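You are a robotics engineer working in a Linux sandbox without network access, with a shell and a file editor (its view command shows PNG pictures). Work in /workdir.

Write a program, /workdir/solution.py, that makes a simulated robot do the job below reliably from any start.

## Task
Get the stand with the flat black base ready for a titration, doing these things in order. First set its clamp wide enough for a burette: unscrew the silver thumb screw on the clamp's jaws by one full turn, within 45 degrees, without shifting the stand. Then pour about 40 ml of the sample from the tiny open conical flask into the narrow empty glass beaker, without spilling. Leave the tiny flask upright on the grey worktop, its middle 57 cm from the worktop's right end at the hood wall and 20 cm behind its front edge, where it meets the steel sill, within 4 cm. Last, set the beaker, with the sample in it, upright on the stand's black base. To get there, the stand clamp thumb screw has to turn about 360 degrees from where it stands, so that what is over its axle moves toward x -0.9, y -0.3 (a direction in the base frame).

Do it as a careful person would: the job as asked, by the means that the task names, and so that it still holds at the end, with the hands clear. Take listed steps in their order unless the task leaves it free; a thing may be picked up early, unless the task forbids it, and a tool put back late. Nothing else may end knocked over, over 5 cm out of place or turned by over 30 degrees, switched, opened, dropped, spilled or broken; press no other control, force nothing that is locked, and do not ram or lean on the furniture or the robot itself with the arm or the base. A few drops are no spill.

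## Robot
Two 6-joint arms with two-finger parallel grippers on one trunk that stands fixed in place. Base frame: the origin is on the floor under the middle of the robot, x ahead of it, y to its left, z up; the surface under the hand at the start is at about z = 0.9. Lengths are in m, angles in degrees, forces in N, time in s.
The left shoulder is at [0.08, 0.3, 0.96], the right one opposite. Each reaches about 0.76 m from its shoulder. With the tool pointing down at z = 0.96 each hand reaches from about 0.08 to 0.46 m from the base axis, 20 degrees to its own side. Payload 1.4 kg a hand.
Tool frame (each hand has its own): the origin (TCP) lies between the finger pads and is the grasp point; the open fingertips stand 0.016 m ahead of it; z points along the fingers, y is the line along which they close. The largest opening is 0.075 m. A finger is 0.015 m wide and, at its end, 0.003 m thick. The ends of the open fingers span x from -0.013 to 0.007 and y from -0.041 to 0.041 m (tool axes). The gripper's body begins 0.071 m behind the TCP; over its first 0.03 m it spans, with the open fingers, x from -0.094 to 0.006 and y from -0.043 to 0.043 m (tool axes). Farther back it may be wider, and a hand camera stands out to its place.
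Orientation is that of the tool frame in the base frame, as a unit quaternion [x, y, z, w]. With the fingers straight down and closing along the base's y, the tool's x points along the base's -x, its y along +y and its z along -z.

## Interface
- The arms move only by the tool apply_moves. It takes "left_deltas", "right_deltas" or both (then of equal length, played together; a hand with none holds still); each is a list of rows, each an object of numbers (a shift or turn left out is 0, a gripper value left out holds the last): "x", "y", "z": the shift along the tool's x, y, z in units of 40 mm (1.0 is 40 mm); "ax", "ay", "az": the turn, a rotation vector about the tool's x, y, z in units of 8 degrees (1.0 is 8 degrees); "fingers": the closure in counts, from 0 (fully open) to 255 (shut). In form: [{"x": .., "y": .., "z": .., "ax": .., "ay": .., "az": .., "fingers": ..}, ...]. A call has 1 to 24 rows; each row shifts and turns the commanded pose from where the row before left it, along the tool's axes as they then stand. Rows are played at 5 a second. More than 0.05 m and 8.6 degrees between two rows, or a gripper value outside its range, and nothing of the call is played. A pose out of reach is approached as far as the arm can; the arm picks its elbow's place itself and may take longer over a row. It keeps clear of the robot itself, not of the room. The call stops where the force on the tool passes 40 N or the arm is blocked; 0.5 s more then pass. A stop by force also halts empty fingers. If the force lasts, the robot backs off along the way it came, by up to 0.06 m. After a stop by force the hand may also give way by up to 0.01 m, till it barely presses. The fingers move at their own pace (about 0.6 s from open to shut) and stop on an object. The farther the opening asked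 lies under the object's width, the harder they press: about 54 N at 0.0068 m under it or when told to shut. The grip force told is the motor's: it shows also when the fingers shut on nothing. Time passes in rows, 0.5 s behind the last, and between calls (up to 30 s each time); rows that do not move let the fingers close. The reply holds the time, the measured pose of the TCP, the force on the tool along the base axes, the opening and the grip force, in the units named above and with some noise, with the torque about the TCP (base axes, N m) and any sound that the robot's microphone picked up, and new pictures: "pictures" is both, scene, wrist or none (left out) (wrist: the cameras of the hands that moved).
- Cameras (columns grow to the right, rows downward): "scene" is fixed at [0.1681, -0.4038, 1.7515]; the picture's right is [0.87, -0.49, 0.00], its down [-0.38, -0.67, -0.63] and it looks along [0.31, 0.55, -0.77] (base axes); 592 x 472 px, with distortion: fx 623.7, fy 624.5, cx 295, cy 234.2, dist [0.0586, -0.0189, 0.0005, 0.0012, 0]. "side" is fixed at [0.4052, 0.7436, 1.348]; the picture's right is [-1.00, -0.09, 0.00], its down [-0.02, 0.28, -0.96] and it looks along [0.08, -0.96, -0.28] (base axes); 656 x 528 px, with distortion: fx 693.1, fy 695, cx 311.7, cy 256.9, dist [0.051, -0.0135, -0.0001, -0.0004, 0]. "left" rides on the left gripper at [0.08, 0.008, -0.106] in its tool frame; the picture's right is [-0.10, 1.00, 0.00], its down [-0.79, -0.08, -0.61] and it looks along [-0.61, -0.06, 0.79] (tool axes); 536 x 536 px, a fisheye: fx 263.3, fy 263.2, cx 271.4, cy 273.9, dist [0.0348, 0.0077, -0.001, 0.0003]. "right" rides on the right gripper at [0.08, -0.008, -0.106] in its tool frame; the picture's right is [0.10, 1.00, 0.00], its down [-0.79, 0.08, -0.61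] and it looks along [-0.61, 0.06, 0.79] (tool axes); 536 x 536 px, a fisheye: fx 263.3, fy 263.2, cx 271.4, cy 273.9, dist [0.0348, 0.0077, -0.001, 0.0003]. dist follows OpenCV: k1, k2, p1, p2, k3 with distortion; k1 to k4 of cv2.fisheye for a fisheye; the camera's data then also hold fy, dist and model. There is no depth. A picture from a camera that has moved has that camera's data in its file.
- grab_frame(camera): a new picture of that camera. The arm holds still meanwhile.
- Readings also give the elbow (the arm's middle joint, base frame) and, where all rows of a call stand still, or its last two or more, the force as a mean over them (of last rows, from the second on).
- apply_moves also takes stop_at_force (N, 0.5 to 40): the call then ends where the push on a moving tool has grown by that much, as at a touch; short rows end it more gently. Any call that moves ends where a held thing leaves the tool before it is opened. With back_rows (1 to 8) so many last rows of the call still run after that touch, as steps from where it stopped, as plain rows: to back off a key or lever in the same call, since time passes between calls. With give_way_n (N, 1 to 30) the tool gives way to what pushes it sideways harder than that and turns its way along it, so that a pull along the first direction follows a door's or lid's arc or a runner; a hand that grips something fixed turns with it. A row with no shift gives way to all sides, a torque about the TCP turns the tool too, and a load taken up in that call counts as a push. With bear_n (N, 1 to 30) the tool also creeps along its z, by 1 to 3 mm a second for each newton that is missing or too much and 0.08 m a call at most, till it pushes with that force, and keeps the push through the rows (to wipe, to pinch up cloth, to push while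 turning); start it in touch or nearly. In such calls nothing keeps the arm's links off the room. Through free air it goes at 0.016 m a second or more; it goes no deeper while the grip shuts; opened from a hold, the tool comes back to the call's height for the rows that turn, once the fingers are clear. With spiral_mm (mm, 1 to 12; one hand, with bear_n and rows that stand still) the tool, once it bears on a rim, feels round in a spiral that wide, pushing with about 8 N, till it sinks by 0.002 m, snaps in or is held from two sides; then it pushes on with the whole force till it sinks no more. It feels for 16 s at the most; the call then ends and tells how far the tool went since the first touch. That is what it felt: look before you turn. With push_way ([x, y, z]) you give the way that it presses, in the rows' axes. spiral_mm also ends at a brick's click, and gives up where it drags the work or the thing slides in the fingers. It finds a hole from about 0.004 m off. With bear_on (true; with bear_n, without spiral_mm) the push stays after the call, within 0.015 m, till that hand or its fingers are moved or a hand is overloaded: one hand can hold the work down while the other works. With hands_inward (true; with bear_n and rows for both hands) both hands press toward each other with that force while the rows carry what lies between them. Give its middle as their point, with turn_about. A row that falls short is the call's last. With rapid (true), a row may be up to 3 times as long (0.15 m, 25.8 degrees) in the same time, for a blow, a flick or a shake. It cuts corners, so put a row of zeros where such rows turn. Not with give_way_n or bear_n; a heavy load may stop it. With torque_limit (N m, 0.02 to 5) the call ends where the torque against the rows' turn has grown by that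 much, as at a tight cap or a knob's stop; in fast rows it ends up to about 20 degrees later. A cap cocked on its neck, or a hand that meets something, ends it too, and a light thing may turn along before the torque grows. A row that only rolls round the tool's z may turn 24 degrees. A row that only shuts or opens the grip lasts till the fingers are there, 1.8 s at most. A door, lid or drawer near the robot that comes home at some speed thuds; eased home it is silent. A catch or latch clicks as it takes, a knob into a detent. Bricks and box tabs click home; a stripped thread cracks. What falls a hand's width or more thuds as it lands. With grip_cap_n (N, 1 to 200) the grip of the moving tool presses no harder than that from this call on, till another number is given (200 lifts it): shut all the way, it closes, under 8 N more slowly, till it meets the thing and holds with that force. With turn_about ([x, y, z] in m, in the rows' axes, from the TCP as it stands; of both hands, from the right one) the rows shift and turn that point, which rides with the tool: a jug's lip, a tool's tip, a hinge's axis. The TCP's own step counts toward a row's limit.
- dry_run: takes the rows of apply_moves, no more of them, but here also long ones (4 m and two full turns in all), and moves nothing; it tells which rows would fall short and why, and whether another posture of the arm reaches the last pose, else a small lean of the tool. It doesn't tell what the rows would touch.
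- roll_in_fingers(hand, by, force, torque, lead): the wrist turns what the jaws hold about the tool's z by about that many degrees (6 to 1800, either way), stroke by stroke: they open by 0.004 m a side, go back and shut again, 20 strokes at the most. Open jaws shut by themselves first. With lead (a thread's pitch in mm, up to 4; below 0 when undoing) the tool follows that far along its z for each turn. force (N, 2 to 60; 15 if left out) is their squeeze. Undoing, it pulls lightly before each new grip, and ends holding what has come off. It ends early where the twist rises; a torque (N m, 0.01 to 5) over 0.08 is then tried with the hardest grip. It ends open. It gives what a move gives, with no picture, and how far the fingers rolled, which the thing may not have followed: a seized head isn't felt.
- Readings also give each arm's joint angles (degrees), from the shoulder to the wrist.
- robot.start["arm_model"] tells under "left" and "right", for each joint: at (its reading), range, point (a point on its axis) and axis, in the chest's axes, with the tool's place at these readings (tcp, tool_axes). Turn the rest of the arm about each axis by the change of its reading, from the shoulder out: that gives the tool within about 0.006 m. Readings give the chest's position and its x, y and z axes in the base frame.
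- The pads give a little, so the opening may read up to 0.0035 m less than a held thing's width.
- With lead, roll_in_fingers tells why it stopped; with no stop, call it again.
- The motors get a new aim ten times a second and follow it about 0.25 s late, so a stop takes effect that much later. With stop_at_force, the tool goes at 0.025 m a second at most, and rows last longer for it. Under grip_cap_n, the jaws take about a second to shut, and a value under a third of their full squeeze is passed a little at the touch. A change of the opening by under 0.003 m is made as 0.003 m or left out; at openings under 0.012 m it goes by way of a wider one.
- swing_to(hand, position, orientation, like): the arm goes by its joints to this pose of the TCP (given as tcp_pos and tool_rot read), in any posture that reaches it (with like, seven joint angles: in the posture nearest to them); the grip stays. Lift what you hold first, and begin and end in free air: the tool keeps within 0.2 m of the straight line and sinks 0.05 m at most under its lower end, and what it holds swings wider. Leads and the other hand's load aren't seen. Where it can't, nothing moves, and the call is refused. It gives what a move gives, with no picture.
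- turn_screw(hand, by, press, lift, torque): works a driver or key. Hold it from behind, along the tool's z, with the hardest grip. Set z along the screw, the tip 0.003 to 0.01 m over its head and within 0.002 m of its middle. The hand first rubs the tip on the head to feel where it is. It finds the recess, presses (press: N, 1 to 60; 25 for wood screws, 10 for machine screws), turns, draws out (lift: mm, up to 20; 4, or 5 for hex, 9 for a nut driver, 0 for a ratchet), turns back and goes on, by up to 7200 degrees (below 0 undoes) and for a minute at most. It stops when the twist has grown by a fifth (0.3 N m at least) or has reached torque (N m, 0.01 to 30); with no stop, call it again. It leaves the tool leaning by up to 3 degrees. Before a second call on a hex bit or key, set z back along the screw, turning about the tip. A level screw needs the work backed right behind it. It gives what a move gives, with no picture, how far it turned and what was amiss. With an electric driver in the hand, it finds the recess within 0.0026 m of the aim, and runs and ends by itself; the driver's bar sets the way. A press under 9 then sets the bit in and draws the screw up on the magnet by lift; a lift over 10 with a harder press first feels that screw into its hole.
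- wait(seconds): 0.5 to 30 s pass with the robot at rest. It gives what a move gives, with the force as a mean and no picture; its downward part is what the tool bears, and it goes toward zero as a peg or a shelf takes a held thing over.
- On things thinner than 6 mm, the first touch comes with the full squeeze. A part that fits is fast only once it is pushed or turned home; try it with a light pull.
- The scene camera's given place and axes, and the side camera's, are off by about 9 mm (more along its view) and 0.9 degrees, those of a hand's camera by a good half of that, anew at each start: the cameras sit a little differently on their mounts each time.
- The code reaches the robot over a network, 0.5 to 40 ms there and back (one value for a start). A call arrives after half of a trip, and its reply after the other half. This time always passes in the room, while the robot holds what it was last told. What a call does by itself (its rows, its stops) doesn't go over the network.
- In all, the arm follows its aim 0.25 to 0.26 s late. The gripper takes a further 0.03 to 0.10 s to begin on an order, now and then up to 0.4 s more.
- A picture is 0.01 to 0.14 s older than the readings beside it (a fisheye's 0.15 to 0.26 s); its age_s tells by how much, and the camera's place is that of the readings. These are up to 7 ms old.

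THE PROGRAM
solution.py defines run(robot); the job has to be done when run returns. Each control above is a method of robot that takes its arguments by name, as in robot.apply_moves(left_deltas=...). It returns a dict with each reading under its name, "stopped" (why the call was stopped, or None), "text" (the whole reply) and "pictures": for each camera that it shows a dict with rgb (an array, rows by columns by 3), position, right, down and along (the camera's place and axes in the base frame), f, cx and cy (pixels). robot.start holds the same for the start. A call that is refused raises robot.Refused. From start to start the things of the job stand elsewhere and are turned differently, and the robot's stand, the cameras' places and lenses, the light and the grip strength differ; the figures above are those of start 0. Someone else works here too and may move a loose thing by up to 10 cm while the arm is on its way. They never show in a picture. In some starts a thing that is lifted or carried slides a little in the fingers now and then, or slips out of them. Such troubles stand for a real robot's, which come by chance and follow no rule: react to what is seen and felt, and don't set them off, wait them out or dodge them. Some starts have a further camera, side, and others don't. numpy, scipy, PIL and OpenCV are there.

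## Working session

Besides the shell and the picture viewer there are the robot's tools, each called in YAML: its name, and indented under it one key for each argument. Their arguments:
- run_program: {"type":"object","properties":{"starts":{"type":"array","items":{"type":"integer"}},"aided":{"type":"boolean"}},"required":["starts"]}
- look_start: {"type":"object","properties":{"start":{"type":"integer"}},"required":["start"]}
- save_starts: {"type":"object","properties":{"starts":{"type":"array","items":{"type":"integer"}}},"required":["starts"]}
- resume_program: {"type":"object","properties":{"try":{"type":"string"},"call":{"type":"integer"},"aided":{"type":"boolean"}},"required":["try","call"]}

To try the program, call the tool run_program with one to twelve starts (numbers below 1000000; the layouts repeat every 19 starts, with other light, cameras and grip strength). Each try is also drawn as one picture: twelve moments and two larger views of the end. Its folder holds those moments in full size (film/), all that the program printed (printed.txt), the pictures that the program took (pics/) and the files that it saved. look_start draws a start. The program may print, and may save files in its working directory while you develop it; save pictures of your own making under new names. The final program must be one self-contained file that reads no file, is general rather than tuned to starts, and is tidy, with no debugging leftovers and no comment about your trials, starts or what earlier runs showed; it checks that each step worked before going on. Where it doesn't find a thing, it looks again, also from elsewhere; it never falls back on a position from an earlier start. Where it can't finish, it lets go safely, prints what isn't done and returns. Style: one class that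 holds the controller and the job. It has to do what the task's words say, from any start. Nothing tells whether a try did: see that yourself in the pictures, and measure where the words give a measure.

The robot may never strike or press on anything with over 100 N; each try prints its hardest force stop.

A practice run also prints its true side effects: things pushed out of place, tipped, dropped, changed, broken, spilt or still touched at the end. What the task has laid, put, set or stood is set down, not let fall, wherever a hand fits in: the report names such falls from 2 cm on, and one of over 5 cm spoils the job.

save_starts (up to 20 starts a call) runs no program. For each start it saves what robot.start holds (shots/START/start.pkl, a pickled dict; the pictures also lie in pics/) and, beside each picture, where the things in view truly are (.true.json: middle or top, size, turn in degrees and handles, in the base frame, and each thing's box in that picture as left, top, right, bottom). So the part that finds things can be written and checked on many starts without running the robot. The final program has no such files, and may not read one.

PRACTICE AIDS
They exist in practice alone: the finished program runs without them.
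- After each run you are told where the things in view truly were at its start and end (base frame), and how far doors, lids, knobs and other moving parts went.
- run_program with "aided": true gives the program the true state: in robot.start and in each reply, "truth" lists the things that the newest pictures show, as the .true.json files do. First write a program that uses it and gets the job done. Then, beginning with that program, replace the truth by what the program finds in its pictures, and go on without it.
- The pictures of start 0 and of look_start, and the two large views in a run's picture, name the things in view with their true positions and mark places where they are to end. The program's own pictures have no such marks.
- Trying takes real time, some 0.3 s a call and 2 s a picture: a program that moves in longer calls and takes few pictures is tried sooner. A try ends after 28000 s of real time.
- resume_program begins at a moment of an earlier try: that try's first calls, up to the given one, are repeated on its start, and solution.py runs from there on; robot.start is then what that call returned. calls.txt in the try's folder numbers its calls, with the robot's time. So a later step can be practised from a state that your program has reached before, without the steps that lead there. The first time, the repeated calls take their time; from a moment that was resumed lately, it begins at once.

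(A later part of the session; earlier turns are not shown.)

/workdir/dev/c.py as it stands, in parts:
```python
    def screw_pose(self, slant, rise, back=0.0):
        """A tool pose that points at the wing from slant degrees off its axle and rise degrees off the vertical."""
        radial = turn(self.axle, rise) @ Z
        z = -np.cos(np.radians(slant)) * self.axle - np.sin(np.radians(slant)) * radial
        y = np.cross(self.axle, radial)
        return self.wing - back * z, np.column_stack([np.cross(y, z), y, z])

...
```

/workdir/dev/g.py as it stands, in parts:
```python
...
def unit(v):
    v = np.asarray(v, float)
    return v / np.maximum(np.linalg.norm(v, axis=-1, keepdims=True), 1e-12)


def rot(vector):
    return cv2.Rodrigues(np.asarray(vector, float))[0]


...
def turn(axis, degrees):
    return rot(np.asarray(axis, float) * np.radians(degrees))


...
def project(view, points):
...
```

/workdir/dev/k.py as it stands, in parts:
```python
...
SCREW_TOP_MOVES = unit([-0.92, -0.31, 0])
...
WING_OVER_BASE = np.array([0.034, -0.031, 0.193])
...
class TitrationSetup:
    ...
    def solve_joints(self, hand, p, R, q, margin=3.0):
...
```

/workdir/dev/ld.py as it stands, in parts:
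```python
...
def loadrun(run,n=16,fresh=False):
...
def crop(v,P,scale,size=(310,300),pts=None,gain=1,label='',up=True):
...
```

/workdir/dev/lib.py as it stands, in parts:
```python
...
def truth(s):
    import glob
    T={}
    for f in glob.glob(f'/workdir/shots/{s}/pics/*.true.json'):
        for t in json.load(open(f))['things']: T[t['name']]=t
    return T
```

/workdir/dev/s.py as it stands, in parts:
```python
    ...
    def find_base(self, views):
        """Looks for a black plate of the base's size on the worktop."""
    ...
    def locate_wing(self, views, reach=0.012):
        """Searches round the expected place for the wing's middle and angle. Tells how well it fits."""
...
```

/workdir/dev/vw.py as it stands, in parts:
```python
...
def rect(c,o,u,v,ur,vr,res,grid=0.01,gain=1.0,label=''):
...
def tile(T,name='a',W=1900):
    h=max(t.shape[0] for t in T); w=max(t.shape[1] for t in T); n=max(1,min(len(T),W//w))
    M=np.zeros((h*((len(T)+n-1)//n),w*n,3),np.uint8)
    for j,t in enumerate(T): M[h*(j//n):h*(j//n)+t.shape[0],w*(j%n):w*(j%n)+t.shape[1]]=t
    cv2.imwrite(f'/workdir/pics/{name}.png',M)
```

```bash
cd /workdir/dev; cat s.py; echo ------; cat c.py; echo -----; cat sv.py; echo -----; cat e6.py; echo ----; cat harness.py rp.py ld.py; cat build.sh
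```

```text
    # ---- The stand and the worktop

    def top_view(self, views, xs, ys, height):
        """The colours of a level plane, as the median over the views."""
        points, layers = grid(xs, ys, [height]).reshape(len(xs), len(ys), 3), []
        for view in views:
            pixels = project(view, points)
            unknown = 0 * sample(view.grey, pixels, np.nan)
            layers.append(np.stack([sample(np.float32(band), pixels) + unknown for band in np.moveaxis(view.rgb, 2, 0)], -1))
        return np.ma.median(np.ma.masked_invalid(layers), 0).filled(np.nan)

    @staticmethod
    def base_outline(place, eye):
        """The outline of the stand's base from the eye; place is the middle of its top and its yaw."""
        axes, points, ways = rot(place[3] * Z), [], []
        for outward, way, reach in ((X, Y, 0.036), (Y, -X, 0.07), (-X, -Y, 0.036), (-Y, X, 0.07)):
            top, foot = (place[:3] + axes @ (outward * size * [1, 1, 0] - size * Z) for size in (BASE_TOP, BASE_FOOT))
            side_shows = (eye - top) @ np.cross(axes @ way, top - foot) > 0
            points.append((foot if side_shows else top) + np.outer(np.linspace(-reach, reach, 16), axes @ way))
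            ways.append(np.tile(axes @ way, (16, 1)))
        return np.vstack(points), np.vstack(ways)

    def fit_base(self, views, place, reaches=(8, 5, 3, 2)):
        """Refines the base's place by its edges. Also tells which share of them was found."""
        start, slack = place, np.array([0.02, 0.02, 0.01, 0.1])
        for reach in reaches:
            found = []
            for view in views:
                points, ways = self.base_outline(place, view.p)
                pixels, normals = trace(view, points, ways)
                edges, heights = snap_to_edges(view.grey, pixels, normals, reach)
                local = (points - place[:3]) @ rot(place[3] * Z)
                found.append((view, local, edges, normals, np.minimum(heights / 20, 1), np.isfinite(sample(view.grey, pixels, np.nan))))

            def misses(guess):
                return np.concatenate([(guess - start) / slack] + [
                    ((project(view, guess[:3] + local @ rot(-guess[3] * Z)) - edges) * normals).sum(1) * weights
                    for view, local, edges, normals, weights, _ in found])

            place = optimize.least_squares(misses, place, loss="cauchy", x_scale=slack).x
        return place, sum(each[4].sum() for each in found) / max(sum(each[5].sum() for each in found), 30)

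    def find_base(self, views):
        """Looks for a black plate of the base's size on the worktop."""
        xs, ys = np.arange(0.25, 0.9, 0.004), np.arange(-0.6, 0.5, 0.004)
        shade = np.log(np.nan_to_num(self.top_view(views, xs, ys, WORKTOP + 0.01).max(2), nan=80) + 10).astype(np.float32)
        cells, best = grid(span(0.14, 0.004), span(0.14, 0.004), [0]), (-np.inf, None)
        for yaw in np.radians(span(45, 3)):
            beyond = (np.abs(cells @ rot(yaw * Z)) - BASE_FOOT)[:, :2].max(1).reshape(71, 71)
            inside, around = beyond < -0.004, (beyond > 0.004) & (beyond < 0.02)
            contrast = cv2.filter2D(shade, -1, around / around.sum() - inside / inside.sum())
            i, j = np.unravel_index(contrast.argmax(), contrast.shape)
            best = max(best, (contrast[i, j], [xs[i], ys[j], WORKTOP + BASE_HEIGHT, yaw]))
        place, share = self.fit_base(views, np.array(best[1]))
        say('base',best[0],place,share)
        return place if best[0] > 0.4 and share > 0.4 else None

    def find_worktop_corner(self, views):
        """Where the worktop's front edge at the sill meets its right end at the wall, or None."""
        x, y, height = self.base[0], self.base[1], self.base[2] - BASE_HEIGHT
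        xs, ys = np.arange(x - 0.3, x - BASE_FOOT[0], 0.002), np.arange(y - 0.3, y + 0.25, 0.004)
        colours = self.top_view(views, xs, ys, height) + 10
        blueness = np.ma.median(np.ma.masked_invalid(np.log(colours[..., 2] / colours[..., 0])), 1).filled(0)
        rise = ndimage.gaussian_filter1d(blueness, 1.5, order=1)
        fronts = np.flatnonzero((rise > 0.005) & (rise == ndimage.maximum_filter1d(rise, 9)))
        if len(fronts) == 0:
            return None
        front = xs[fronts[-1]]
        xs, ys = np.arange(front + 0.01, front + 0.4, 0.004), np.arange(y - 0.8, y - 0.1, 0.002)
        shades = [np.log(sample(view.grey, project(view, grid(xs, ys, [height])), np.nan) + 10).reshape(len(xs), -1) for view in views]
        steps = np.ma.median(np.ma.masked_invalid(-np.gradient(shades, axis=2)), 0).filled(0)
        steps = ndimage.gaussian_filter(steps, 1.0)
        ridges = np.clip((steps - ndimage.median_filter(steps, (1, 21))) / 0.008, 0, 1)
        lines = ndimage.maximum_filter1d(ridges, 3, axis=1).mean(0)
        walls = np.flatnonzero((lines > 0.45) & (lines == ndimage.maximum_filter1d(lines, 15)))
        say('corner',front-x,rise[fronts],[(round(ys[k]-y,3),round(lines[k],2)) for k in np.flatnonzero((lines>0.2)&(lines == ndimage.maximum_filter1d(lines, 15)))[:5]])
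        return np.array([front, ys[walls[0]], height]) if len(walls) else None

    # ---- The thumb screw

    def wing_outline(self, angle, eye):
        """The outline of the screw's wing from the eye, about its middle; at angle zero it stands upright."""
        axes, points, ways = turn(self.axle, angle) @ np.column_stack([Z, self.axle, np.cross(Z, self.axle)]), [], []
        for along, count in enumerate((10, 5, 1)):
            i, j = (along + 1) % 3, (along + 2) % 3
            for signs in grid([1, -1], [1, -1]):
                faces = axes[:, [i, j]] * signs
                if ((eye - self.wing) @ faces).prod() < 0:
                    offsets = 0.9 * WING[along] * ((2 * np.arange(count) + 1) / count - 1)
                    points.append(faces @ WING[[i, j]] + np.outer(offsets, axes[:, along]))
                    ways.append(np.tile(axes[:, along], (count, 1)))
        return np.vstack(points), np.vstack(ways)

    @staticmethod
    def edge_likeness(view, pixels, normals):
        """Between 0 and 1: how clearly the picture has an edge at each pixel, square to its normal."""
        across = step_across(view.grey, pixels, normals)
        along = step_across(view.grey, pixels, normals[..., ::-1] * [1, -1])
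        return across ** 2 / (across ** 2 + 3 * along ** 2 + 15 ** 2)

    def wing_scores(self, view, angles, reach):
        """How well the wing fits the picture, by angle and by its shift in half pixels (columns, rows)."""
        offsets = span(reach, 0.5)
        shifts, scores = grid(offsets, offsets)[:, None], []
        for angle in angles:
            points, ways = self.wing_outline(angle, view.p)
            pixels, normals = trace(view, self.wing + points, ways)
            scores.append(self.edge_likeness(view, pixels + shifts, normals).mean(1))
        return np.reshape(scores, (len(angles), len(offsets), len(offsets)))

    def locate_wing(self, views, reach=0.012):
        """Searches round the expected place for the wing's middle and angle. Tells how well it fits."""
        angles, shifts, total = np.arange(0, 180, 6), grid(*[span(reach, 0.0005)] * 3), 0
        for view in views:
            moved = project(view, self.wing + shifts) - project(view, self.wing)
            pixels = np.ceil(np.abs(moved).max())
            scores = ndimage.grey_dilation(self.wing_scores(view, angles, pixels), structure=SLACK)
            total = total + scores[:, *np.int32(np.round(2 * (moved + pixels))).T] / len(views)
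        angle, shift = np.unravel_index(total.argmax(), total.shape)
        far = np.linalg.norm(shifts - shifts[shift], axis=1) > 0.004
        say('wing',total.max(),total[:,far].max(),shifts[shift],angles[angle])
        self.wing = self.wing + shifts[shift]
        return angles[angle], total.max()
------

    def screw_pose(self, slant, rise, back=0.0):
        """A tool pose that points at the wing from slant degrees off its axle and rise degrees off the vertical."""
        radial = turn(self.axle, rise) @ Z
        z = -np.cos(np.radians(slant)) * self.axle - np.sin(np.radians(slant)) * radial
        y = np.cross(self.axle, radial)
        return self.wing - back * z, np.column_stack([np.cross(y, z), y, z])

    def tip_place(self, q=None, opening=None):
        """The upper finger's leading corner, from the wing's middle: along the axle, toward the hand, downward."""
        p, R = self.modelled_pose("right", self.exact_joints("right") if q is None else q)
        opening = self.reading["right_grip_width"] if opening is None else opening
        return (p + R @ (FINGERTIP - opening / 2 * Y) - self.wing) @ self.crank_axes

    def steer_tip(self, goal, rounds=4, tolerance=0.0005):
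        """Moves the fingertip with the three joints that bear little weight, so that friction holds the others."""
        arm = self.arms["right"]
        for _ in range(rounds):
            now = self.exact_joints("right")
            if np.all(np.abs(self.tip_place(now) - goal) < tolerance * np.array([2, 1, 1])):
                break
            wanted = now.copy()
            for _ in range(3):
                here = self.tip_place(wanted)
                slope = np.column_stack([self.tip_place(wanted + 1e-3 * np.eye(6)[j]) - here for j in STEERING]) / 1e-3
                wanted[STEERING] += np.linalg.solve(slope, goal - here)
            told = self.solve_joints("right", *arm.command, now, margin=-1.0)
            way = np.sign(wanted - now) * (np.abs(wanted - now) > STEERING_SLACK)
            lead = np.where(way * (told - now) > 0, np.maximum(way * (told - now), JOINT_LAG), JOINT_LAG)
            aimed = np.where(way != 0, wanted + way * np.minimum(lead, 2 * JOINT_LAG), told)
            count = int(np.ceil(np.linalg.norm(self.tip_place(now) - goal) / 0.003))
            if not self.play("right", [self.chain("right", told + (aimed - told) * (k + 1) / count)[:2] for k in range(count)]):
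                raise Trouble("the finger was stopped at the screw")
            say('   steer',(goal*1000).round(1),(self.tip_place()*1000).round(1),np.degrees(self.exact_joints('right')-aimed).round(2),self.reading['right_contact_force'])
        return self.tip_place()

    def lower_finger(self, level):
        """Brings the upper finger's pad to this level by the opening alone."""
        start = self.reading["right_grip_width"]
        width = np.clip(start - 2 * (level - self.tip_place()[2]), 0.012, OPEN)
        widths = np.linspace(start, width, 1 + max(1, int(abs(width - start) / 0.008)))[1:]
        self.call("apply_moves", right_deltas=[{"fingers": float(255 * (1 - w / OPEN))} for w in widths])
        say('   lower',round(level*1000,1),(self.tip_place()*1000).round(1),self.reading['right_grip_width'],self.reading['right_grip_force'],self.reading['right_contact_force'])
-----
SURVEY=[((0.33,0.27,1.12),(0,55,0)),((0.38,0.20,1.20),(-15,25,35)),((0.40,0.12,1.16),(-30,35,70)),((0.36,0.06,1.12),(-45,45,0)),((0.42,0.10,1.10),(-25,60,-20)),((0.40,0.05,1.20),(-15,35,-60)),((0.36,0.12,1.24),(-35,10,-20)),((0.30,0.20,1.18),(-35,45,0))]
def survey(j):
    for h in HANDS:
        p,R=j.pose(h); j.move(h,[min(p[0],0.33),p[1],1.08],aim(0,65))
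    for h,s in(('left',1),('right',-1)):
        for p,a in SURVEY:
            j.move(h,np.array(p)*[1,s,1],aim(a[0]*s,a[1],a[2]*s)); j.views.append(j.look(h))
        j.move(h,[0.27,0.3*s,1.12],aim(0,55))
    j.calibrate()

def tr(j,name='stand clamp thumb screw'):
    for t in j.reading.get('truth',[]):
        if t['name']==name: return t
    return {}
-----
def run(robot):
    r=Rec(robot); j=TitrationSetup(r); survey(j); h='right'
    b=j.base=j.find_base(j.views); j.axle=np.cross(Z,SCREW_TOP_MOVES); j.wing=b[:3]+rot(b[3]*Z)@WING_OVER_BASE
    j.move(h,j.wing+[-0.13,-0.08,0.04],aim(25,35,-30)); V=[]
    for al,ph,d in((85,65,0.06),(70,85,0.06),(62,58,0.055),(50,72,0.05)):
        j.move(h,*j.screw_pose(al,ph,d)); V.append(j.look(h))
    a,s=j.locate_wing(V,0.008)
    ph=62; radial=turn(j.axle,ph)@Z; j.crank_axes=np.column_stack([j.axle,radial,np.cross(j.axle,radial)])
    R=j.screw_pose(50,ph)[1]; p=j.wing+j.crank_axes@[0.014,0.004,-0.014]-R@(FINGERTIP-OPEN/2*Y)
    j.move(h,p+0.015*radial,R); j.move(h,p,R,speed=0.03); say('tip',j.tip_place()*1000)
    def see(tag):
        v=j.look(h); A=np.arange(0,180,3); sc=j.wing_scores(v,A,3); k=np.unravel_index(sc.argmax(),sc.shape); t=tr(j)
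        say(tag,'seen',A[k[0]],np.array(k[1:])/2-3,sc.max().round(2),'TRUE',t.get('now'),(t.get('now',0)-21)%180,t.get('pivot'),tr(j,'stand clamp jaw').get('now'),j.reading['t'])
    mm=lambda *v:np.array(v)/1000
    see('start'); top=j.tip_place()[2]*1000
    j.steer_tip(mm(1,12,top)); see('ready'); j.lower_finger(0.007)
    for k in range(3):
        j.steer_tip(mm(1,6,7)); 
        for rho in (1,-4,-8): 
            j.steer_tip(mm(1,rho,7),rounds=1); see(f'poke {rho}')
        j.steer_tip(mm(1,12,8),rounds=1); see('back')
        if k==2: break
        j.lower_finger(-0.014); j.steer_tip(mm(1,4,j.tip_place()[2]*1000)); see('over')
        for lv in (0,4,8): j.lower_finger(lv/1000); see(f'press {lv}')
    p,R=j.pose(h); j.move(h,p+0.04*radial+0.03*j.axle,R); j.set_opening(h,OPEN)
    for al,ph,d in((70,85,0.07),(85,60,0.08)):
        j.move(h,*j.screw_pose(al,ph,d)); see('end')
    j.move(h,j.wing+[-0.13,-0.08,0.06],aim(25,35,-30)); see('end')
----


import pickle as _pk, time as _tm
np.set_printoptions(precision=4,suppress=True,linewidth=200)
class Rec:
    def __init__(s,robot):
        s.r=robot; s.start=robot.start; s.Refused=robot.Refused; s.f=open('log.pkl','wb'); _pk.dump(robot.start,s.f); s.n=0
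    def __getattr__(s,name):
        def f(**kw):
            r=getattr(s.r,name)(**kw); s.n+=1; _pk.dump((name,kw,r),s.f); s.f.flush(); return r
        return f
_dbg=[None]
def say(*a):
    if _dbg[0] is None: _dbg[0]=open('dbg.txt','w')
    print(*a,file=_dbg[0],flush=True)
import pickle,glob,sys,os,numpy as np
def rundir(run): return sorted(glob.glob(f'/workdir/runs/{run}*'))[0] if not os.path.isdir(f'/workdir/runs/{run}') else f'/workdir/runs/{run}'
def readlog(run):
    f=open(rundir(run)+'/log.pkl','rb'); start=pickle.load(f); L=[]
    while True:
        try: L.append(pickle.load(f))
        except EOFError: return start,L
class End(BaseException): pass
class Replay:
    class Refused(Exception): pass
    def __init__(s,run): s.start,s.L=readlog(run); s.n=0
    def __getattr__(s,name):
        if name.startswith('__'): raise AttributeError(name)
        def f(**kw):
            if s.n>=len(s.L) or s.L[s.n][0]!=name: raise End(f'call {s.n} {name}')
            s.n+=1; return s.L[s.n-1][2]
        return f
# load a run: calibrated job + all later views (cached)
import sys,time,os,pickle; sys.path.insert(0,'/workdir')
from solution import *
import solution as S, rp
from vw import tile
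S.say=print
def loadrun(run,n=16,fresh=False):
    r=rp.Replay(run); j=TitrationSetup(r); cache=rp.rundir(run)+'/calib.pkl'
    def nxt():
        while r.n<len(r.L) and r.L[r.n][0]!='grab_frame': j.reading.update(r.L[r.n][2]); r.n+=1
        return r.L[r.n][1]['camera'] if r.n<len(r.L) else None
    for k in range(n): j.views.append(j.look(nxt()))
    if os.path.exists(cache) and not fresh:
        A,P=pickle.load(open(cache,'rb')); j.calibrated=True
        for h in HANDS: j.arms[h].errors,j.arms[h].mount=A[h]
        for v,(p,R) in zip(j.views,P): v.p,v.R=p,R; j.blank_hand(v)
    else:
        j.calibrate(); pickle.dump(({h:(a.errors,a.mount) for h,a in j.arms.items()},[(v.p,v.R) for v in j.views]),open(cache,'wb'))
    later=[]
    while (h:=nxt()):
        if h not in HANDS: r.n+=1; continue
        v=j.look(h); v.call=r.n; v.tool=j.pose(h); v.truth=j.reading.get('truth'); later.append(v)
    j.truth={t['name']:t for t in r.start.get('truth',[])}
    return j,later
def crop(v,P,scale,size=(310,300),pts=None,gain=1,label='',up=True):
    c=project(v,P); u=project(v,np.asarray(P)+0.001*Z)-c; ang=np.degrees(np.arctan2(u[0],-u[1])) if up else 0
    M=cv2.getRotationMatrix2D(tuple(map(float,c)),ang,scale); M[:,2]+=np.array(size)/2-c
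    im=cv2.warpAffine(np.ascontiguousarray(v.rgb[...,::-1]),M,size,flags=cv2.INTER_CUBIC); im=(255*(im/255)**(1/gain)).astype(np.uint8)
    for k,Q in enumerate([] if pts is None else pts if isinstance(pts,list) else [pts]):
        for u in project(v,Q).reshape(-1,2): cv2.circle(im,tuple(np.round(M@[*u,1]).astype(int)),1,[(0,0,255),(0,255,0),(255,0,255)][k%3],-1)
    cv2.putText(im,label,(3,14),0,0.45,(0,255,255),1)
    return im
#!/bin/bash
cd /workdir/dev; cat "$@" > ../solution.py; python3 -m py_compile ../solution.py
```

```bash
cd /workdir/runs; ls; cat 006*/dbg.txt | cut -c1-220 | tail -60; cat 006*/printed.txt | tail; ls 006*/pics | wc -l
```

```text
002_start0
003_start0
003_start13
003_start7
003_start9
004_start0
005_start0
005_start1
005_start13
005_start9
006_start0
start seen 159 [0.  2.5] 0.68 TRUE 0.0 159.0 [0.553, -0.08, 1.11] 0.1 84.2
   steer [  1.   12.  -11.6] [  2.4  10.5 -13.5] [-0.23 -0.59  0.73 -0.39  0.59 -0.25] [-1.8, -0.6, -0.9]
   steer [  1.   12.  -11.6] [  1.   11.8 -11.8] [ 0.11 -0.53  0.66 -0.4   0.34 -0.12] [-2.3, 0.3, -1.0]
ready seen 159 [0.5 1. ] 0.65 TRUE 0.0 159.0 [0.553, -0.08, 1.11] 0.1 86.7
   lower 7.0 [-0.8 13.   7. ] 0.037 0.0 [-2.0, 0.3, -1.1]
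   steer [1. 6. 7.] [2.  5.3 7.3] [-0.18 -0.49  0.48 -0.17 -0.06  0.39] [-2.4, -1.7, -2.1]
   steer [1. 6. 7.] [0.6 5.4 7.1] [-0.02 -0.46  0.46 -0.19  0.66  0.17] [-1.0, -1.2, -0.9]
   steer [1. 6. 7.] [2.1 5.5 6.7] [ 0.12 -0.46  0.46 -0.19  0.78 -0.02] [-4.0, 0.3, -1.9]
   steer [1. 6. 7.] [0.4 6.1 5.2] [ 0.16 -0.43  0.46 -0.69  0.3  -0.3 ] [-3.6, 0.0, -1.8]
   steer [1. 1. 7.] [-2.6  2.1  9.1] [-0.01 -0.42  0.39 -0.07 -1.04 -0.18] [-4.3, -0.9, -2.3]
poke 1 seen 162 [3. 3.] 0.52 TRUE 0.4 159.4 [0.553, -0.08, 1.11] 0.1 92.7
   steer [ 1. -4.  7.] [-4.5  1.2  5.6] [-0.24 -0.84  0.24  0.6  -2.53  0.37] [-3.4, -3.0, 1.2]
poke -4 seen 165 [ 0.  -0.5] 0.65 TRUE 5.0 164.0 [0.554, -0.08, 1.11] 0.1 94.0
   steer [ 1. -8.  7.] [-2.1 -3.8  2.6] [-0.32 -1.25 -0.16  1.   -1.6   0.43] [-4.7, -3.8, 1.9]
poke -8 seen 138 [-3. -2.] 0.32 TRUE 8.2 167.2 [0.559, -0.08, 1.11] 0.1 95.5
   steer [ 1. 12.  8.] [1.1 8.2 8.9] [ 0.18 -0.72  0.16 -0.2   0.3  -0.47] [-2.8, 0.1, -0.8]
back seen 129 [-3.   1.5] 0.47 TRUE 8.3 167.3 [0.559, -0.08, 1.11] 0.1 97.4
   lower -14.0 [ 3.2  5.6 -8.9] 0.075 0.1 [-3.2, 0.1, 0.3]
   steer [ 1.   4.  -8.9] [ 3.7  3.5 -8.3] [-0.46 -0.51  0.17 -0.09 -0.35  0.16] [-2.9, -0.4, -0.8]
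   steer [ 1.   4.  -8.9] [ 0.5  3.5 -8.8] [-0.15 -0.47  0.27 -0.38  0.27  0.42] [-6.4, -0.7, -2.3]
   steer [ 1.   4.  -8.9] [ 1.9  3.8 -9.4] [ 0.06 -0.45  0.27 -0.48  0.42  0.22] [-4.4, -1.1, -1.1]
   steer [ 1.   4.  -8.9] [ 1.4  3.6 -8.5] [ 0.11 -0.42  0.25 -0.49  0.54  0.09] [0.3, 0.7, 1.1]
over seen 108 [3. 2.] 0.58 TRUE 8.3 167.3 [0.559, -0.08, 1.11] 0.1 101.9
   lower 0.0 [-0.5  4.8  0.9] 0.058 0.1 [-1.0, 0.0, 0.7]
press 0 seen 111 [2.5 2. ] 0.52 TRUE 8.3 167.3 [0.559, -0.08, 1.11] 0.1 103.2
   lower 4.0 [-0.9  5.2  3.6] 0.0521 0.0 [-0.7, -0.3, -0.1]
press 4 seen 108 [ 2. -2.] 0.46 TRUE 8.3 167.3 [0.559, -0.08, 1.11] 0.1 104.1
   lower 8.0 [-0.7  5.5  7.8] 0.0429 0.1 [-1.8, 0.4, -0.1]
press 8 seen 135 [-3.   1.5] 0.46 TRUE 8.3 167.3 [0.559, -0.08, 1.11] 0.1 105.2
   steer [1. 6. 7.] [1.6 6.  6.9] [ 0.03 -0.42  0.28 -0.37  0.15 -0.06] [-3.6, 0.4, -1.6]
   steer [1. 1. 7.] [2.7 0.5 6.4] [-0.29 -0.34  0.23 -0.59 -0.21  0.48] [-0.3, -1.3, 2.2]
poke 1 seen 168 [-3. -3.] 0.36 TRUE 8.3 167.3 [0.559, -0.08, 1.11] 0.1 107.0
   steer [ 1. -4.  7.] [ 1.3 -3.8  8.8] [-0.4  -0.32  0.16  0.   -0.56  0.21] [-1.1, -0.9, -0.8]
poke -4 seen 171 [-3.  -2.5] 0.32 TRUE 8.3 167.3 [0.559, -0.08, 1.11] 0.1 108.1
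   steer [ 1. -8.  7.] [ 1.  -7.9  8.2] [-0.44 -0.27  0.11  0.31 -1.    0.32] [-1.6, -1.3, 1.0]
poke -8 seen 126 [-3.  3.] 0.27 TRUE 24.3 3.3000000000000007 [0.559, -0.08, 1.11] 0.1 109.2
   steer [ 1. 12.  8.] [ 1.2 12.1  7.1] [ 0.13 -0.35  0.26 -0.07  0.32 -0.33] [-5.2, 0.3, -3.9]
back seen 111 [ 2.5 -0.5] 0.55 TRUE 24.3 3.3000000000000007 [0.559, -0.08, 1.11] 0.1 111.3
   lower -14.0 [ 3.9 10.8 -9. ] 0.075 0.0 [-3.5, -0.1, -1.3]
   steer [ 1.  4. -9.] [ 2.7  3.8 -9.7] [-0.32 -0.32  0.15 -0.18 -0.29  0.41] [0.0, -1.6, 1.5]
   steer [ 1.  4. -9.] [ 0.8  4.1 -9.1] [-0.22 -0.33  0.11 -0.18  0.16 -0.02] [2.3, -0.6, 2.3]
over seen 102 [-2.   2.5] 0.52 TRUE 24.3 3.3000000000000007 [0.559, -0.08, 1.11] 0.1 114.7
   lower 0.0 [-0.1  4.8  0. ] 0.057 0.1 [-2.5, -0.6, -0.5]
press 0 seen 105 [3. 3.] 0.51 TRUE 24.3 3.3000000000000007 [0.559, -0.08, 1.11] 0.1 116.0
   lower 4.0 [-0.6  5.   3.2] 0.049 0.0 [1.4, -0.1, 0.0]
press 4 seen 114 [-1.5 -2.5] 0.5 TRUE 24.3 3.3000000000000007 [0.559, -0.08, 1.11] 0.1 117.1
   lower 8.0 [-1.3  5.4  9. ] 0.039 0.1 [-1.5, -0.2, -0.1]
press 8 seen 111 [-3. -3.] 0.5 TRUE 24.3 3.3000000000000007 [0.559, -0.08, 1.11] 0.1 118.2
   steer [1. 6. 7.] [0.2 6.  7.1] [ 0.28 -0.33  0.13 -0.16  0.43  0.28] [-0.9, 0.2, -0.4]
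   steer [1. 1. 7.] [1.5 0.5 6.8] [-0.18 -0.25  0.12 -0.36 -0.23  0.41] [-4.8, -2.0, -1.6]
poke 1 seen 24 [ 0. -3.] 0.35 TRUE 24.3 3.3000000000000007 [0.559, -0.08, 1.11] 0.1 120.2
   steer [ 1. -4.  7.] [ 1.2 -3.7  6.5] [-0.16 -0.3   0.1  -0.29 -0.07  0.1 ] [3.7, 0.9, 3.2]
poke -4 seen 3 [-3. -3.] 0.31 TRUE 24.3 3.3000000000000007 [0.559, -0.08, 1.11] 0.1 121.3
   steer [ 1. -8.  7.] [ 2.3 -8.5  8.5] [-0.31 -0.22  0.01  0.04 -0.27  0.49] [-4.0, -1.4, -2.3]
poke -8 seen 141 [-2.5 -2. ] 0.29 TRUE 24.6 3.6000000000000014 [0.559, -0.08, 1.11] 0.1 122.3
   steer [ 1. 12.  8.] [ 1.2 11.5  8.5] [ 0.2  -0.26  0.18 -0.09  0.56 -0.55] [-2.5, 0.5, -2.1]
back seen 111 [ 2.5 -0.5] 0.53 TRUE 24.6 3.6000000000000014 [0.559, -0.08, 1.11] 0.1 124.4
end seen 84 [-3.  -0.5] 0.44 TRUE 24.6 3.6000000000000014 [0.559, -0.08, 1.11] 0.1 129.0
end seen 9 [-1. -3.] 0.48 TRUE 24.6 3.6000000000000014 [0.559, -0.08, 1.11] 0.1 131.1
end seen 78 [3. 2.] 0.64 TRUE 24.6 3.6000000000000014 [0.559, -0.08, 1.11] 0.1 134.2
98
```

```bash
cd /workdir/dev; export OMP_NUM_THREADS=1; cat > t10.py <<'E'
from ld import *
j,L=loadrun('006')
W=np.array([0.558,-0.094,1.11])
b=j.base=j.find_base(j.views); j.axle=np.cross(Z,SCREW_TOP_MOVES); j.wing=b[:3]+rot(b[3]*Z)@WING_OVER_BASE
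j.locate_wing(L[:4],0.008); print(j.wing)
ims=[crop(v,j.wing,4,gain=1.3,label=str(v.call)) for v in L[:20]]
tile(ims)
E
python3 t10.py; cat vw.py; cat ../shots/0/*scene*.true.json 2>/dev/null | head -5; ls ../shots/0 ../shots/0/pics
```

```text
base 1.2660526 [ 0.5195 -0.0595  0.9149  0.0089] 0.891259685403546
wing 0.61132133 0.5981533 [-0.0015  0.0035 -0.003 ] 162
[ 0.5523 -0.0867  1.1049]
from lib import *
_D={}
def getlog(run):
    if run not in _D: _D[run]=pickle.load(open(run+'/log.pkl','rb'))
    return _D[run]
VS=pickle.load(open('/workdir/dev/views.pkl','rb'))
def view(run,i):
    v=[v for v in VS if v['run'].endswith(run) and v['i']==i][0]
    return Cam(getlog(v['run'])['log'][i]['pic']).moved(v['R'],v['p'])
def rect(c,o,u,v,ur,vr,res,grid=0.01,gain=1.0,label=''):
    us=np.arange(ur[0],ur[1],res); vs=np.arange(vr[1],vr[0],-res)
    P=np.asarray(o,float)+us[None,:,None]*np.asarray(u,float)+vs[:,None,None]*np.asarray(v,float)
    uv=c.proj(P).astype(np.float32); im=cv2.remap(np.ascontiguousarray(c.rgb[...,::-1]),uv[...,0],uv[...,1],cv2.INTER_CUBIC)
    im=(255*(im/255.)**(1/gain)).astype(np.uint8)
    if grid:
        for a in np.arange(np.ceil(ur[0]/grid),ur[1]/grid):
            for b in np.arange(np.ceil(vr[0]/grid),vr[1]/grid):
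                x,y=int(round((a*grid-ur[0])/res)),int(round((vr[1]-b*grid)/res))
                cv2.circle(im,(x,y),2 if a%5==0 and b%5==0 else 1,(0,0,255) if a==0 or b==0 else (0,255,0),-1)
    cv2.putText(im,label,(4,16),0,0.5,(0,255,255),1)
    return im
def tile(T,name='a',W=1900):
    h=max(t.shape[0] for t in T); w=max(t.shape[1] for t in T); n=max(1,min(len(T),W//w))
    M=np.zeros((h*((len(T)+n-1)//n),w*n,3),np.uint8)
    for j,t in enumerate(T): M[h*(j//n):h*(j//n)+t.shape[0],w*(j%n):w*(j%n)+t.shape[1]]=t
    cv2.imwrite(f'/workdir/pics/{name}.png',M)
../shots/0:
pics
start.pkl

../shots/0/pics:
000_left.json
000_left.png
000_left.true.json
000_right.json
000_right.png
000_right.true.json
000_scene.json
000_scene.png
000_scene.true.json
000_side.json
000_side.png
000_side.true.json
```

View /workdir/pics/a.png

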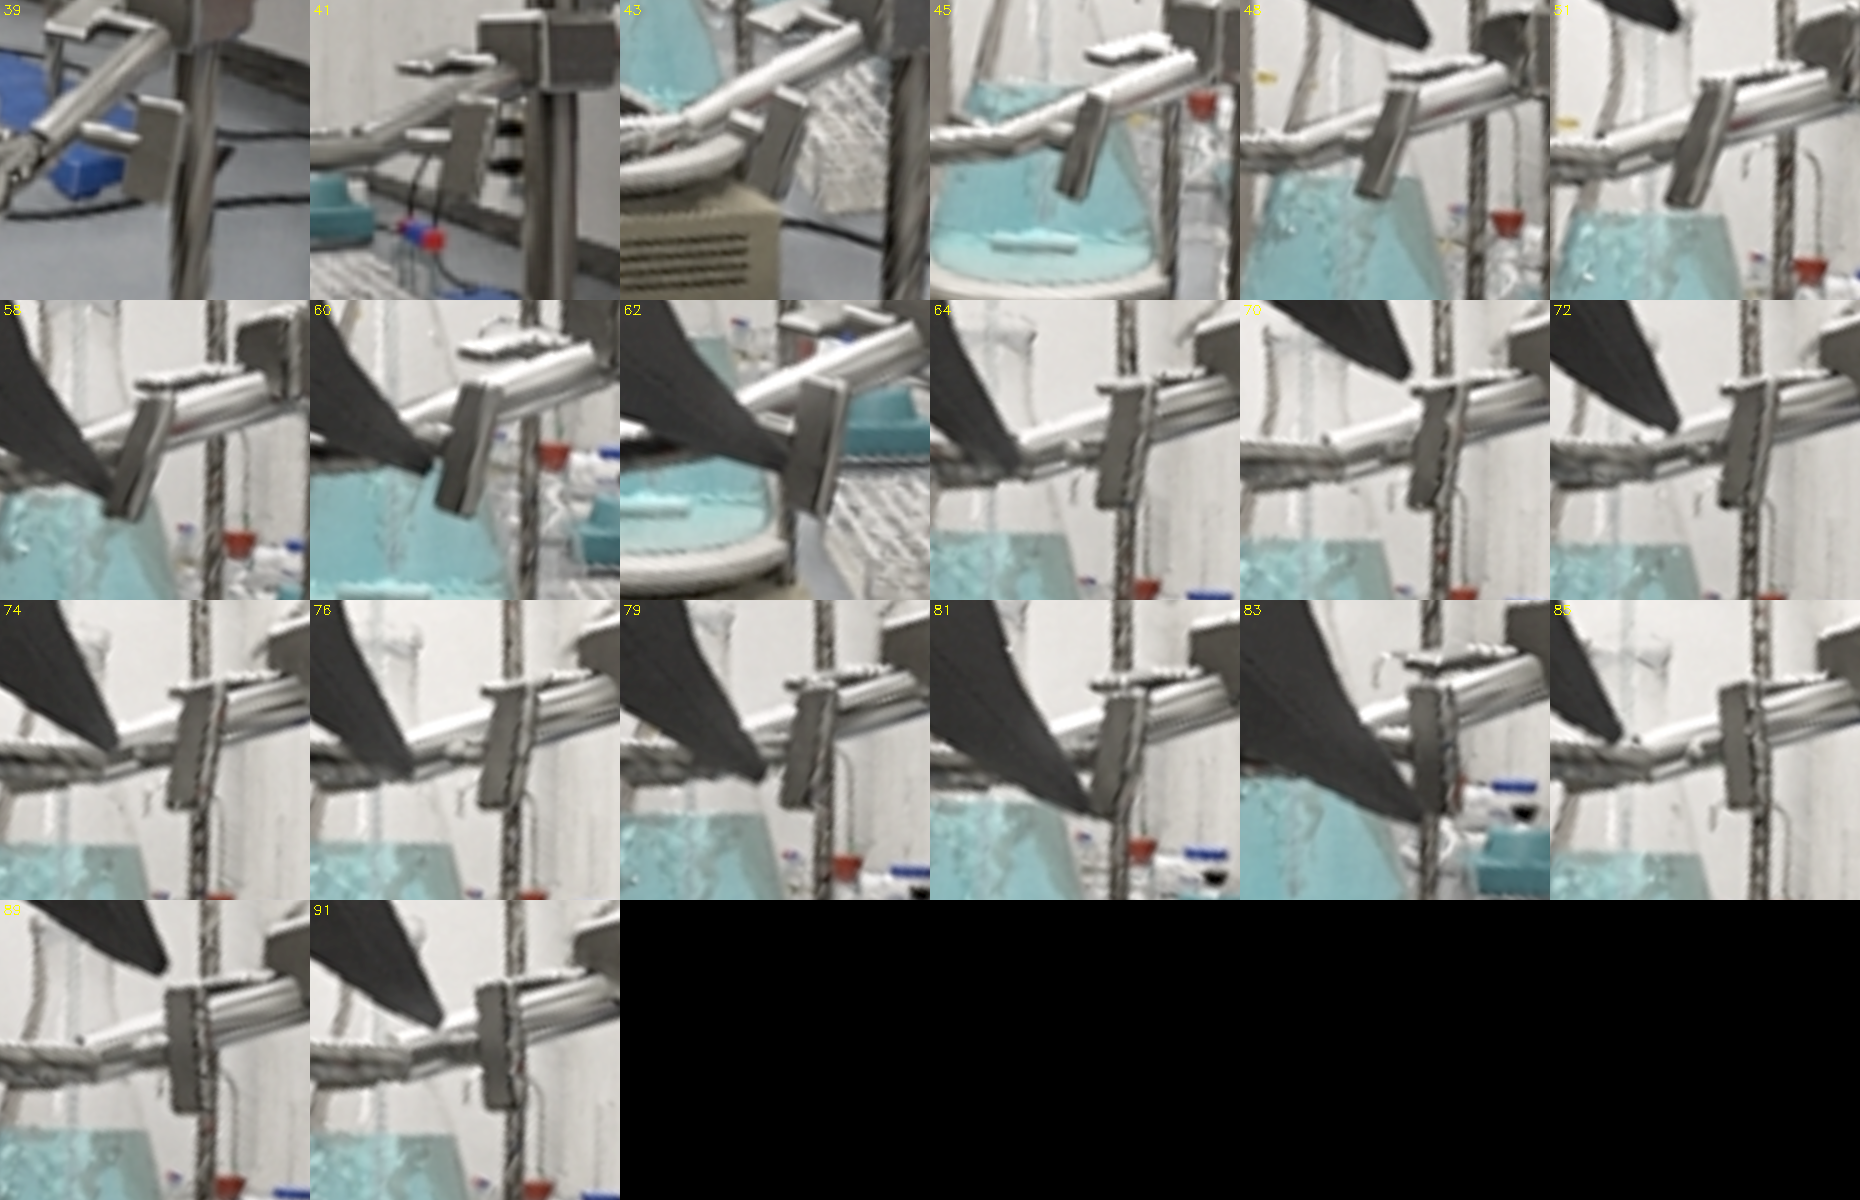

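```bash
cd /workdir/dev; export OMP_NUM_THREADS=1; cat > t11.py <<'E'
from ld import *
from vw import rect
import json
j,L=loadrun('006')
for n,t in j.truth.items():
    if 'stand' in n: print(t)
b=j.base=j.find_base(j.views); j.axle=np.cross(Z,SCREW_TOP_MOVES); j.wing=np.array([0.5523,-0.0867,1.1049])
class C:
    def __init__(s,v): s.v=v; s.rgb=v.rgb
    def proj(s,P): return project(s.v,P)
fr=SCREW_TOP_MOVES
ims=[]
for k,v in enumerate(j.views+L[:1]):
    d=unit(v.p-j.wing)
    if k in(1,2,5,6,9,10,13,14,16): ims.append(rect(C(v),j.wing,-fr,-j.axle,(-0.09,0.06),(-0.03,0.07),0.00025,gain=1.3,label=f'{k} {np.round(v.p-j.wing,2)}'))
tile(ims)
print(np.degrees(j.arms['right'].limits))
# reach
W0=np.array([0.558,-0.094,1.11])
for flip in (0,1):
  for sl in (30,40,50,60,70,80,90):
    row=''
    for ph in range(0,170,10):
        n=0
        for dx,dy in ((0,0),(0,-.05),(0,-.1),(.05,-.05),(.05,0),(.05,.05)):
            j.wing=W0+[dx,dy,0]; p,R=j.screw_pose(sl,ph,0.010)
            if flip: R=R@turn(Z,180)
            for q0 in ([-20,10,80,40,80,-60],[-20,10,80,10,80,60],[0,20,90,0,50,-100],[0,20,90,0,50,100]):
                try: j.solve_joints('right',p,R,np.radians(q0)); n+=1; break
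                except Trouble: pass
        row+=f' {n}  '
    print(flip,sl,row)
E
python3 t11.py
```

```text
{'name': 'stand clamp thumb screw', 'centre': [0.557, -0.092, 1.11], 'handles': [[0.558, -0.095, 1.11]], 'moves': 'turns', 'axis': [0.32, -0.95, 0.0], 'pivot': [0.553, -0.08, 1.11], 'now': 0.0, 'shut_open': [0.0, 720.0]}
{'name': 'retort stand base', 'top': [0.517, -0.087, 0.919], 'size': [0.08, 0.1], 'yaw': -90.0}
base 1.2660526 [ 0.5195 -0.0595  0.9149  0.0089] 0.891259685403546
[[-148.  173.]
 [ -88.  118.]
 [   2.  175.]
 [ -88.   88.]
 [   2.  178.]
 [-118.  118.]]
0 30  0   0   0   0   0   1   3   3   5   5   5   3   1   0   0   0   0  
0 40  0   0   0   0   1   4   5   5   6   6   6   4   1   0   0   0   0  
0 50  0   0   0   0   3   6   6   6   6   6   6   5   1   0   0   0   0  
0 60  0   0   0   0   3   6   6   6   6   6   6   5   0   0   0   0   0  
0 70  0   0   0   0   3   6   6   6   6   6   6   6   0   0   0   0   0  
0 80  0   0   0   0   3   6   6   6   6   6   6   6   0   0   0   0   0  
0 90  0   0   0   0   3   6   6   6   6   6   6   6   1   0   0   0   0  
1 30  0   0   0   0   0   0   1   2   6   5   5   3   1   1   0   0   0  
1 40  0   0   0   0   0   1   3   6   6   6   6   5   2   1   0   0   0  
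1 50  0   0   0   0   0   3   6   6   6   6   6   6   3   1   0   0   0  
1 60  0   0   0   0   2   5   6   6   6   6   6   6   2   0   0   0   0  
1 70  0   0   0   0   3   6   6   6   6   6   6   6   2   0   0   0   0  
1 80  0   0   0   0   3   6   6   6   6   6   6   6   1   0   0   0   0  
1 90  0   0   0   0   3   6   6   6   6   6   6   6   0   0   0   0   0  
```

View /workdir/pics/a.png

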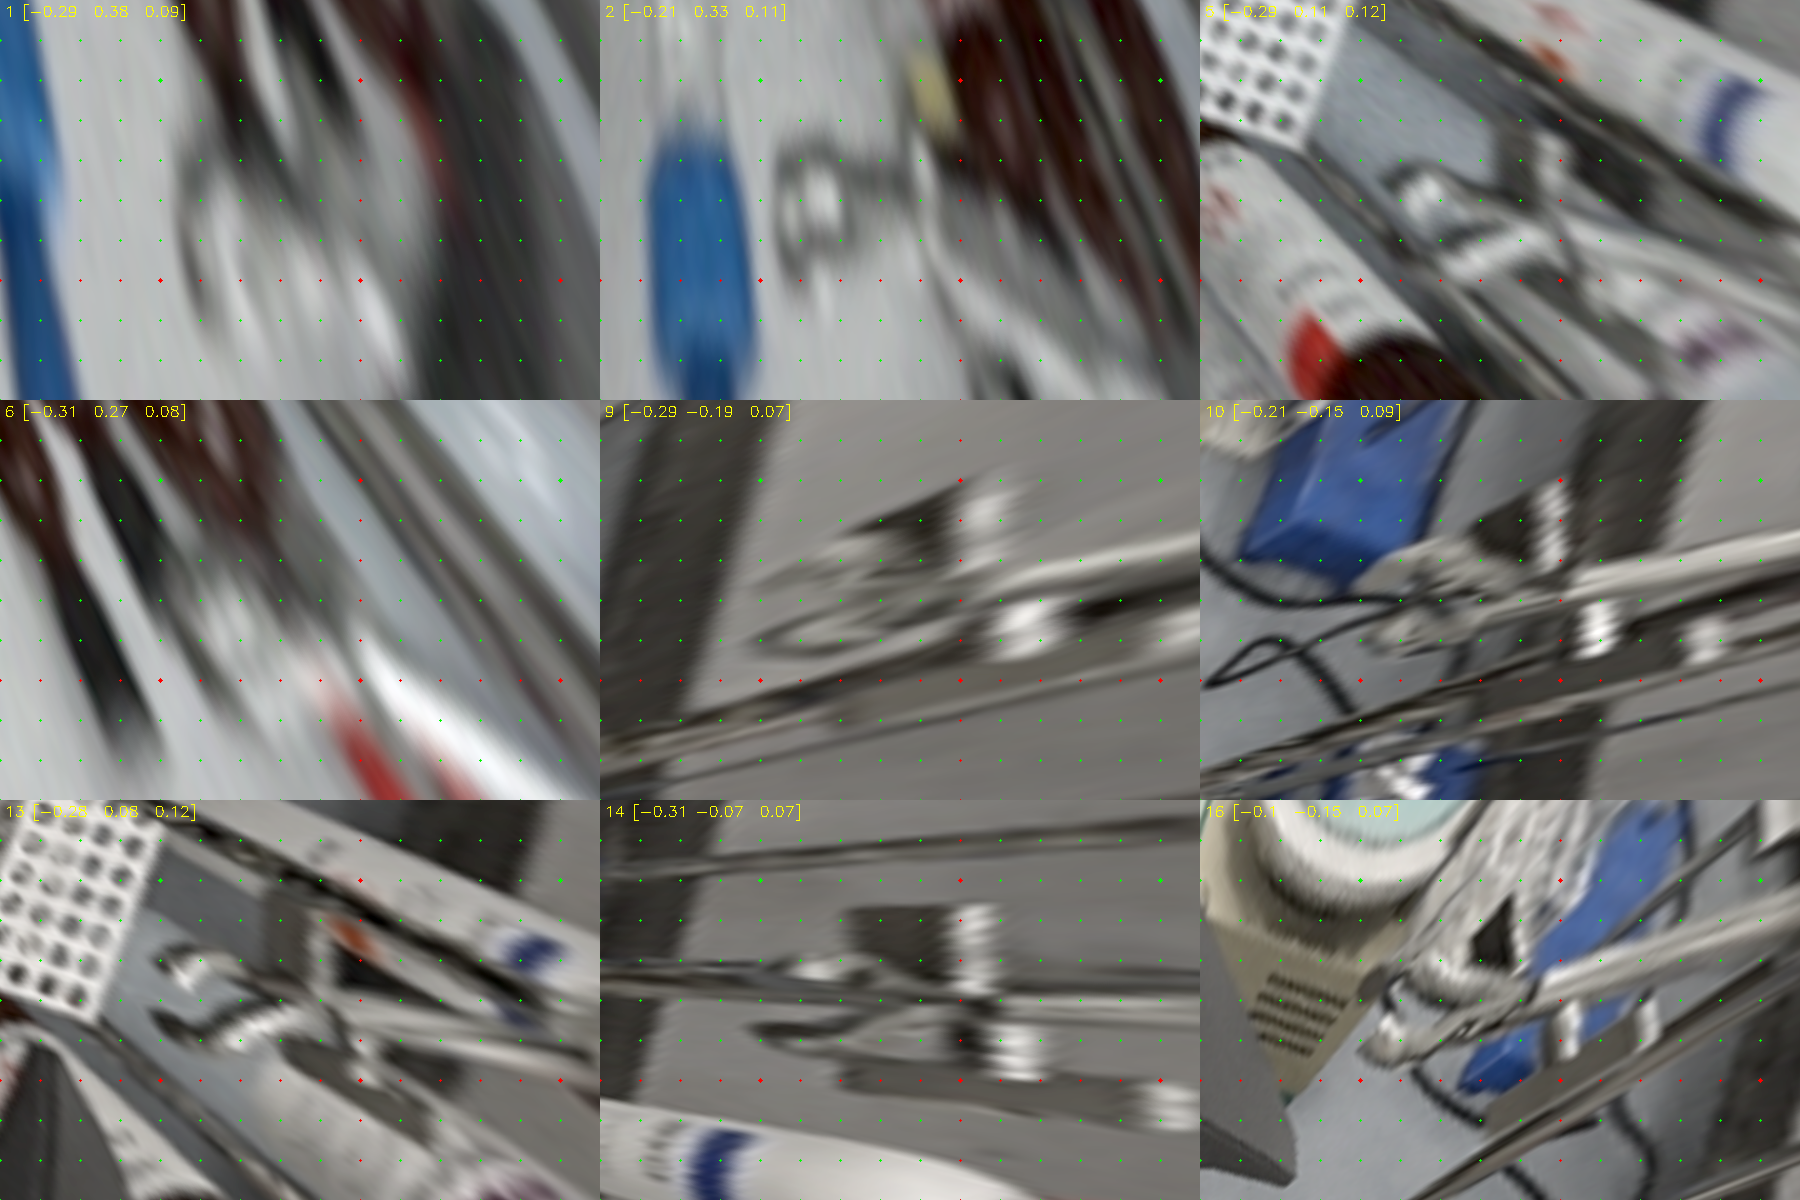

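```bash
cd /workdir/dev; export OMP_NUM_THREADS=1; cat > t12.py <<'E'
from ld import *
j,L=loadrun('006')
j.axle=np.cross(Z,SCREW_TOP_MOVES)
W0=np.array([0.558,-0.094,1.11])
for dx,dy in ((0,0),(0,-.1),(.05,-.05),(.05,.05)):
  j.wing=W0+[dx,dy,0]; print(dx,dy)
  for sl,ph in ((60,40),(50,40),(55,45),(48,50),(48,70),(45,90),(45,105),(45,115),(55,115),(45,125)):
    p,R=j.screw_pose(sl,ph,0.009)
    try: print('  ',sl,ph,np.degrees(j.solve_joints('right',p,R,np.radians([-20,10,80,40,80,-60]),margin=-3)).round())
    except Trouble: print('  ',sl,ph,'-')
E
python3 t12.py
```

```text
0 0
   60 40 [ 17.  31.  47.  64.  59. -92.]
   50 40 [ 13.  34.  42.  68.  47. -96.]
   55 45 [ 15.  25.  59.  53.  52. -93.]
   48 50 [ 12.  22.  68.  44.  43. -96.]
   48 70 [ 12.  11.  98.   3.  41. -94.]
   45 90 [ 10.  14. 115. -39.  37. -90.]
   45 105 [ 10.  23. 119. -70.  37. -86.]
   45 115 [ 11.  31. 117. -88.  38. -84.]
   55 115 [ 14.  29. 122. -87.  51. -88.]
   45 125 -
0 -0.1
   60 40 [   3.   28.   49.   72.   51. -105.]
   50 40 [  -0.   37.   35.   84.   40. -113.]
   55 45 [   1.   25.   58.   64.   44. -108.]
   48 50 [  -2.   24.   62.   62.   34. -114.]
   48 70 [  -3.   11.   96.   15.   28. -106.]
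   45 90 [ -5.  13. 116. -39.  22. -90.]
   45 105 [ -4.  25. 120. -82.  23. -75.]
   45 115 -
   55 115 -
   45 125 -
0.05 -0.05
   60 40 -
   50 40 -
   55 45 [   7.   43.   28.   71.   47. -101.]
   48 50 [   5.   38.   41.   61.   38. -105.]
   48 70 [  4.  21.  84.  11.  34. -99.]
   45 90 [  2.  23. 103. -35.  29. -90.]
   45 105 [  3.  32. 106. -70.  30. -82.]
   45 115 [  3.  40. 103. -88.  31. -77.]
   55 115 [  6.  36. 110. -86.  44. -82.]
   45 125 -
0.05 0.05
   60 40 -
   50 40 -
   55 45 -
   48 50 [ 17.  41.  39.  51.  46. -92.]
   48 70 [ 16.  25.  81.   5.  46. -91.]
   45 90 [ 15.  26.  98. -34.  42. -90.]
   45 105 [ 15.  33. 102. -61.  42. -89.]
   45 115 [ 15.  41.  99. -76.  42. -88.]
   55 115 [ 19.  39. 104. -78.  55. -90.]
   45 125 [ 16.  49.  94. -89.  43. -87.]
```

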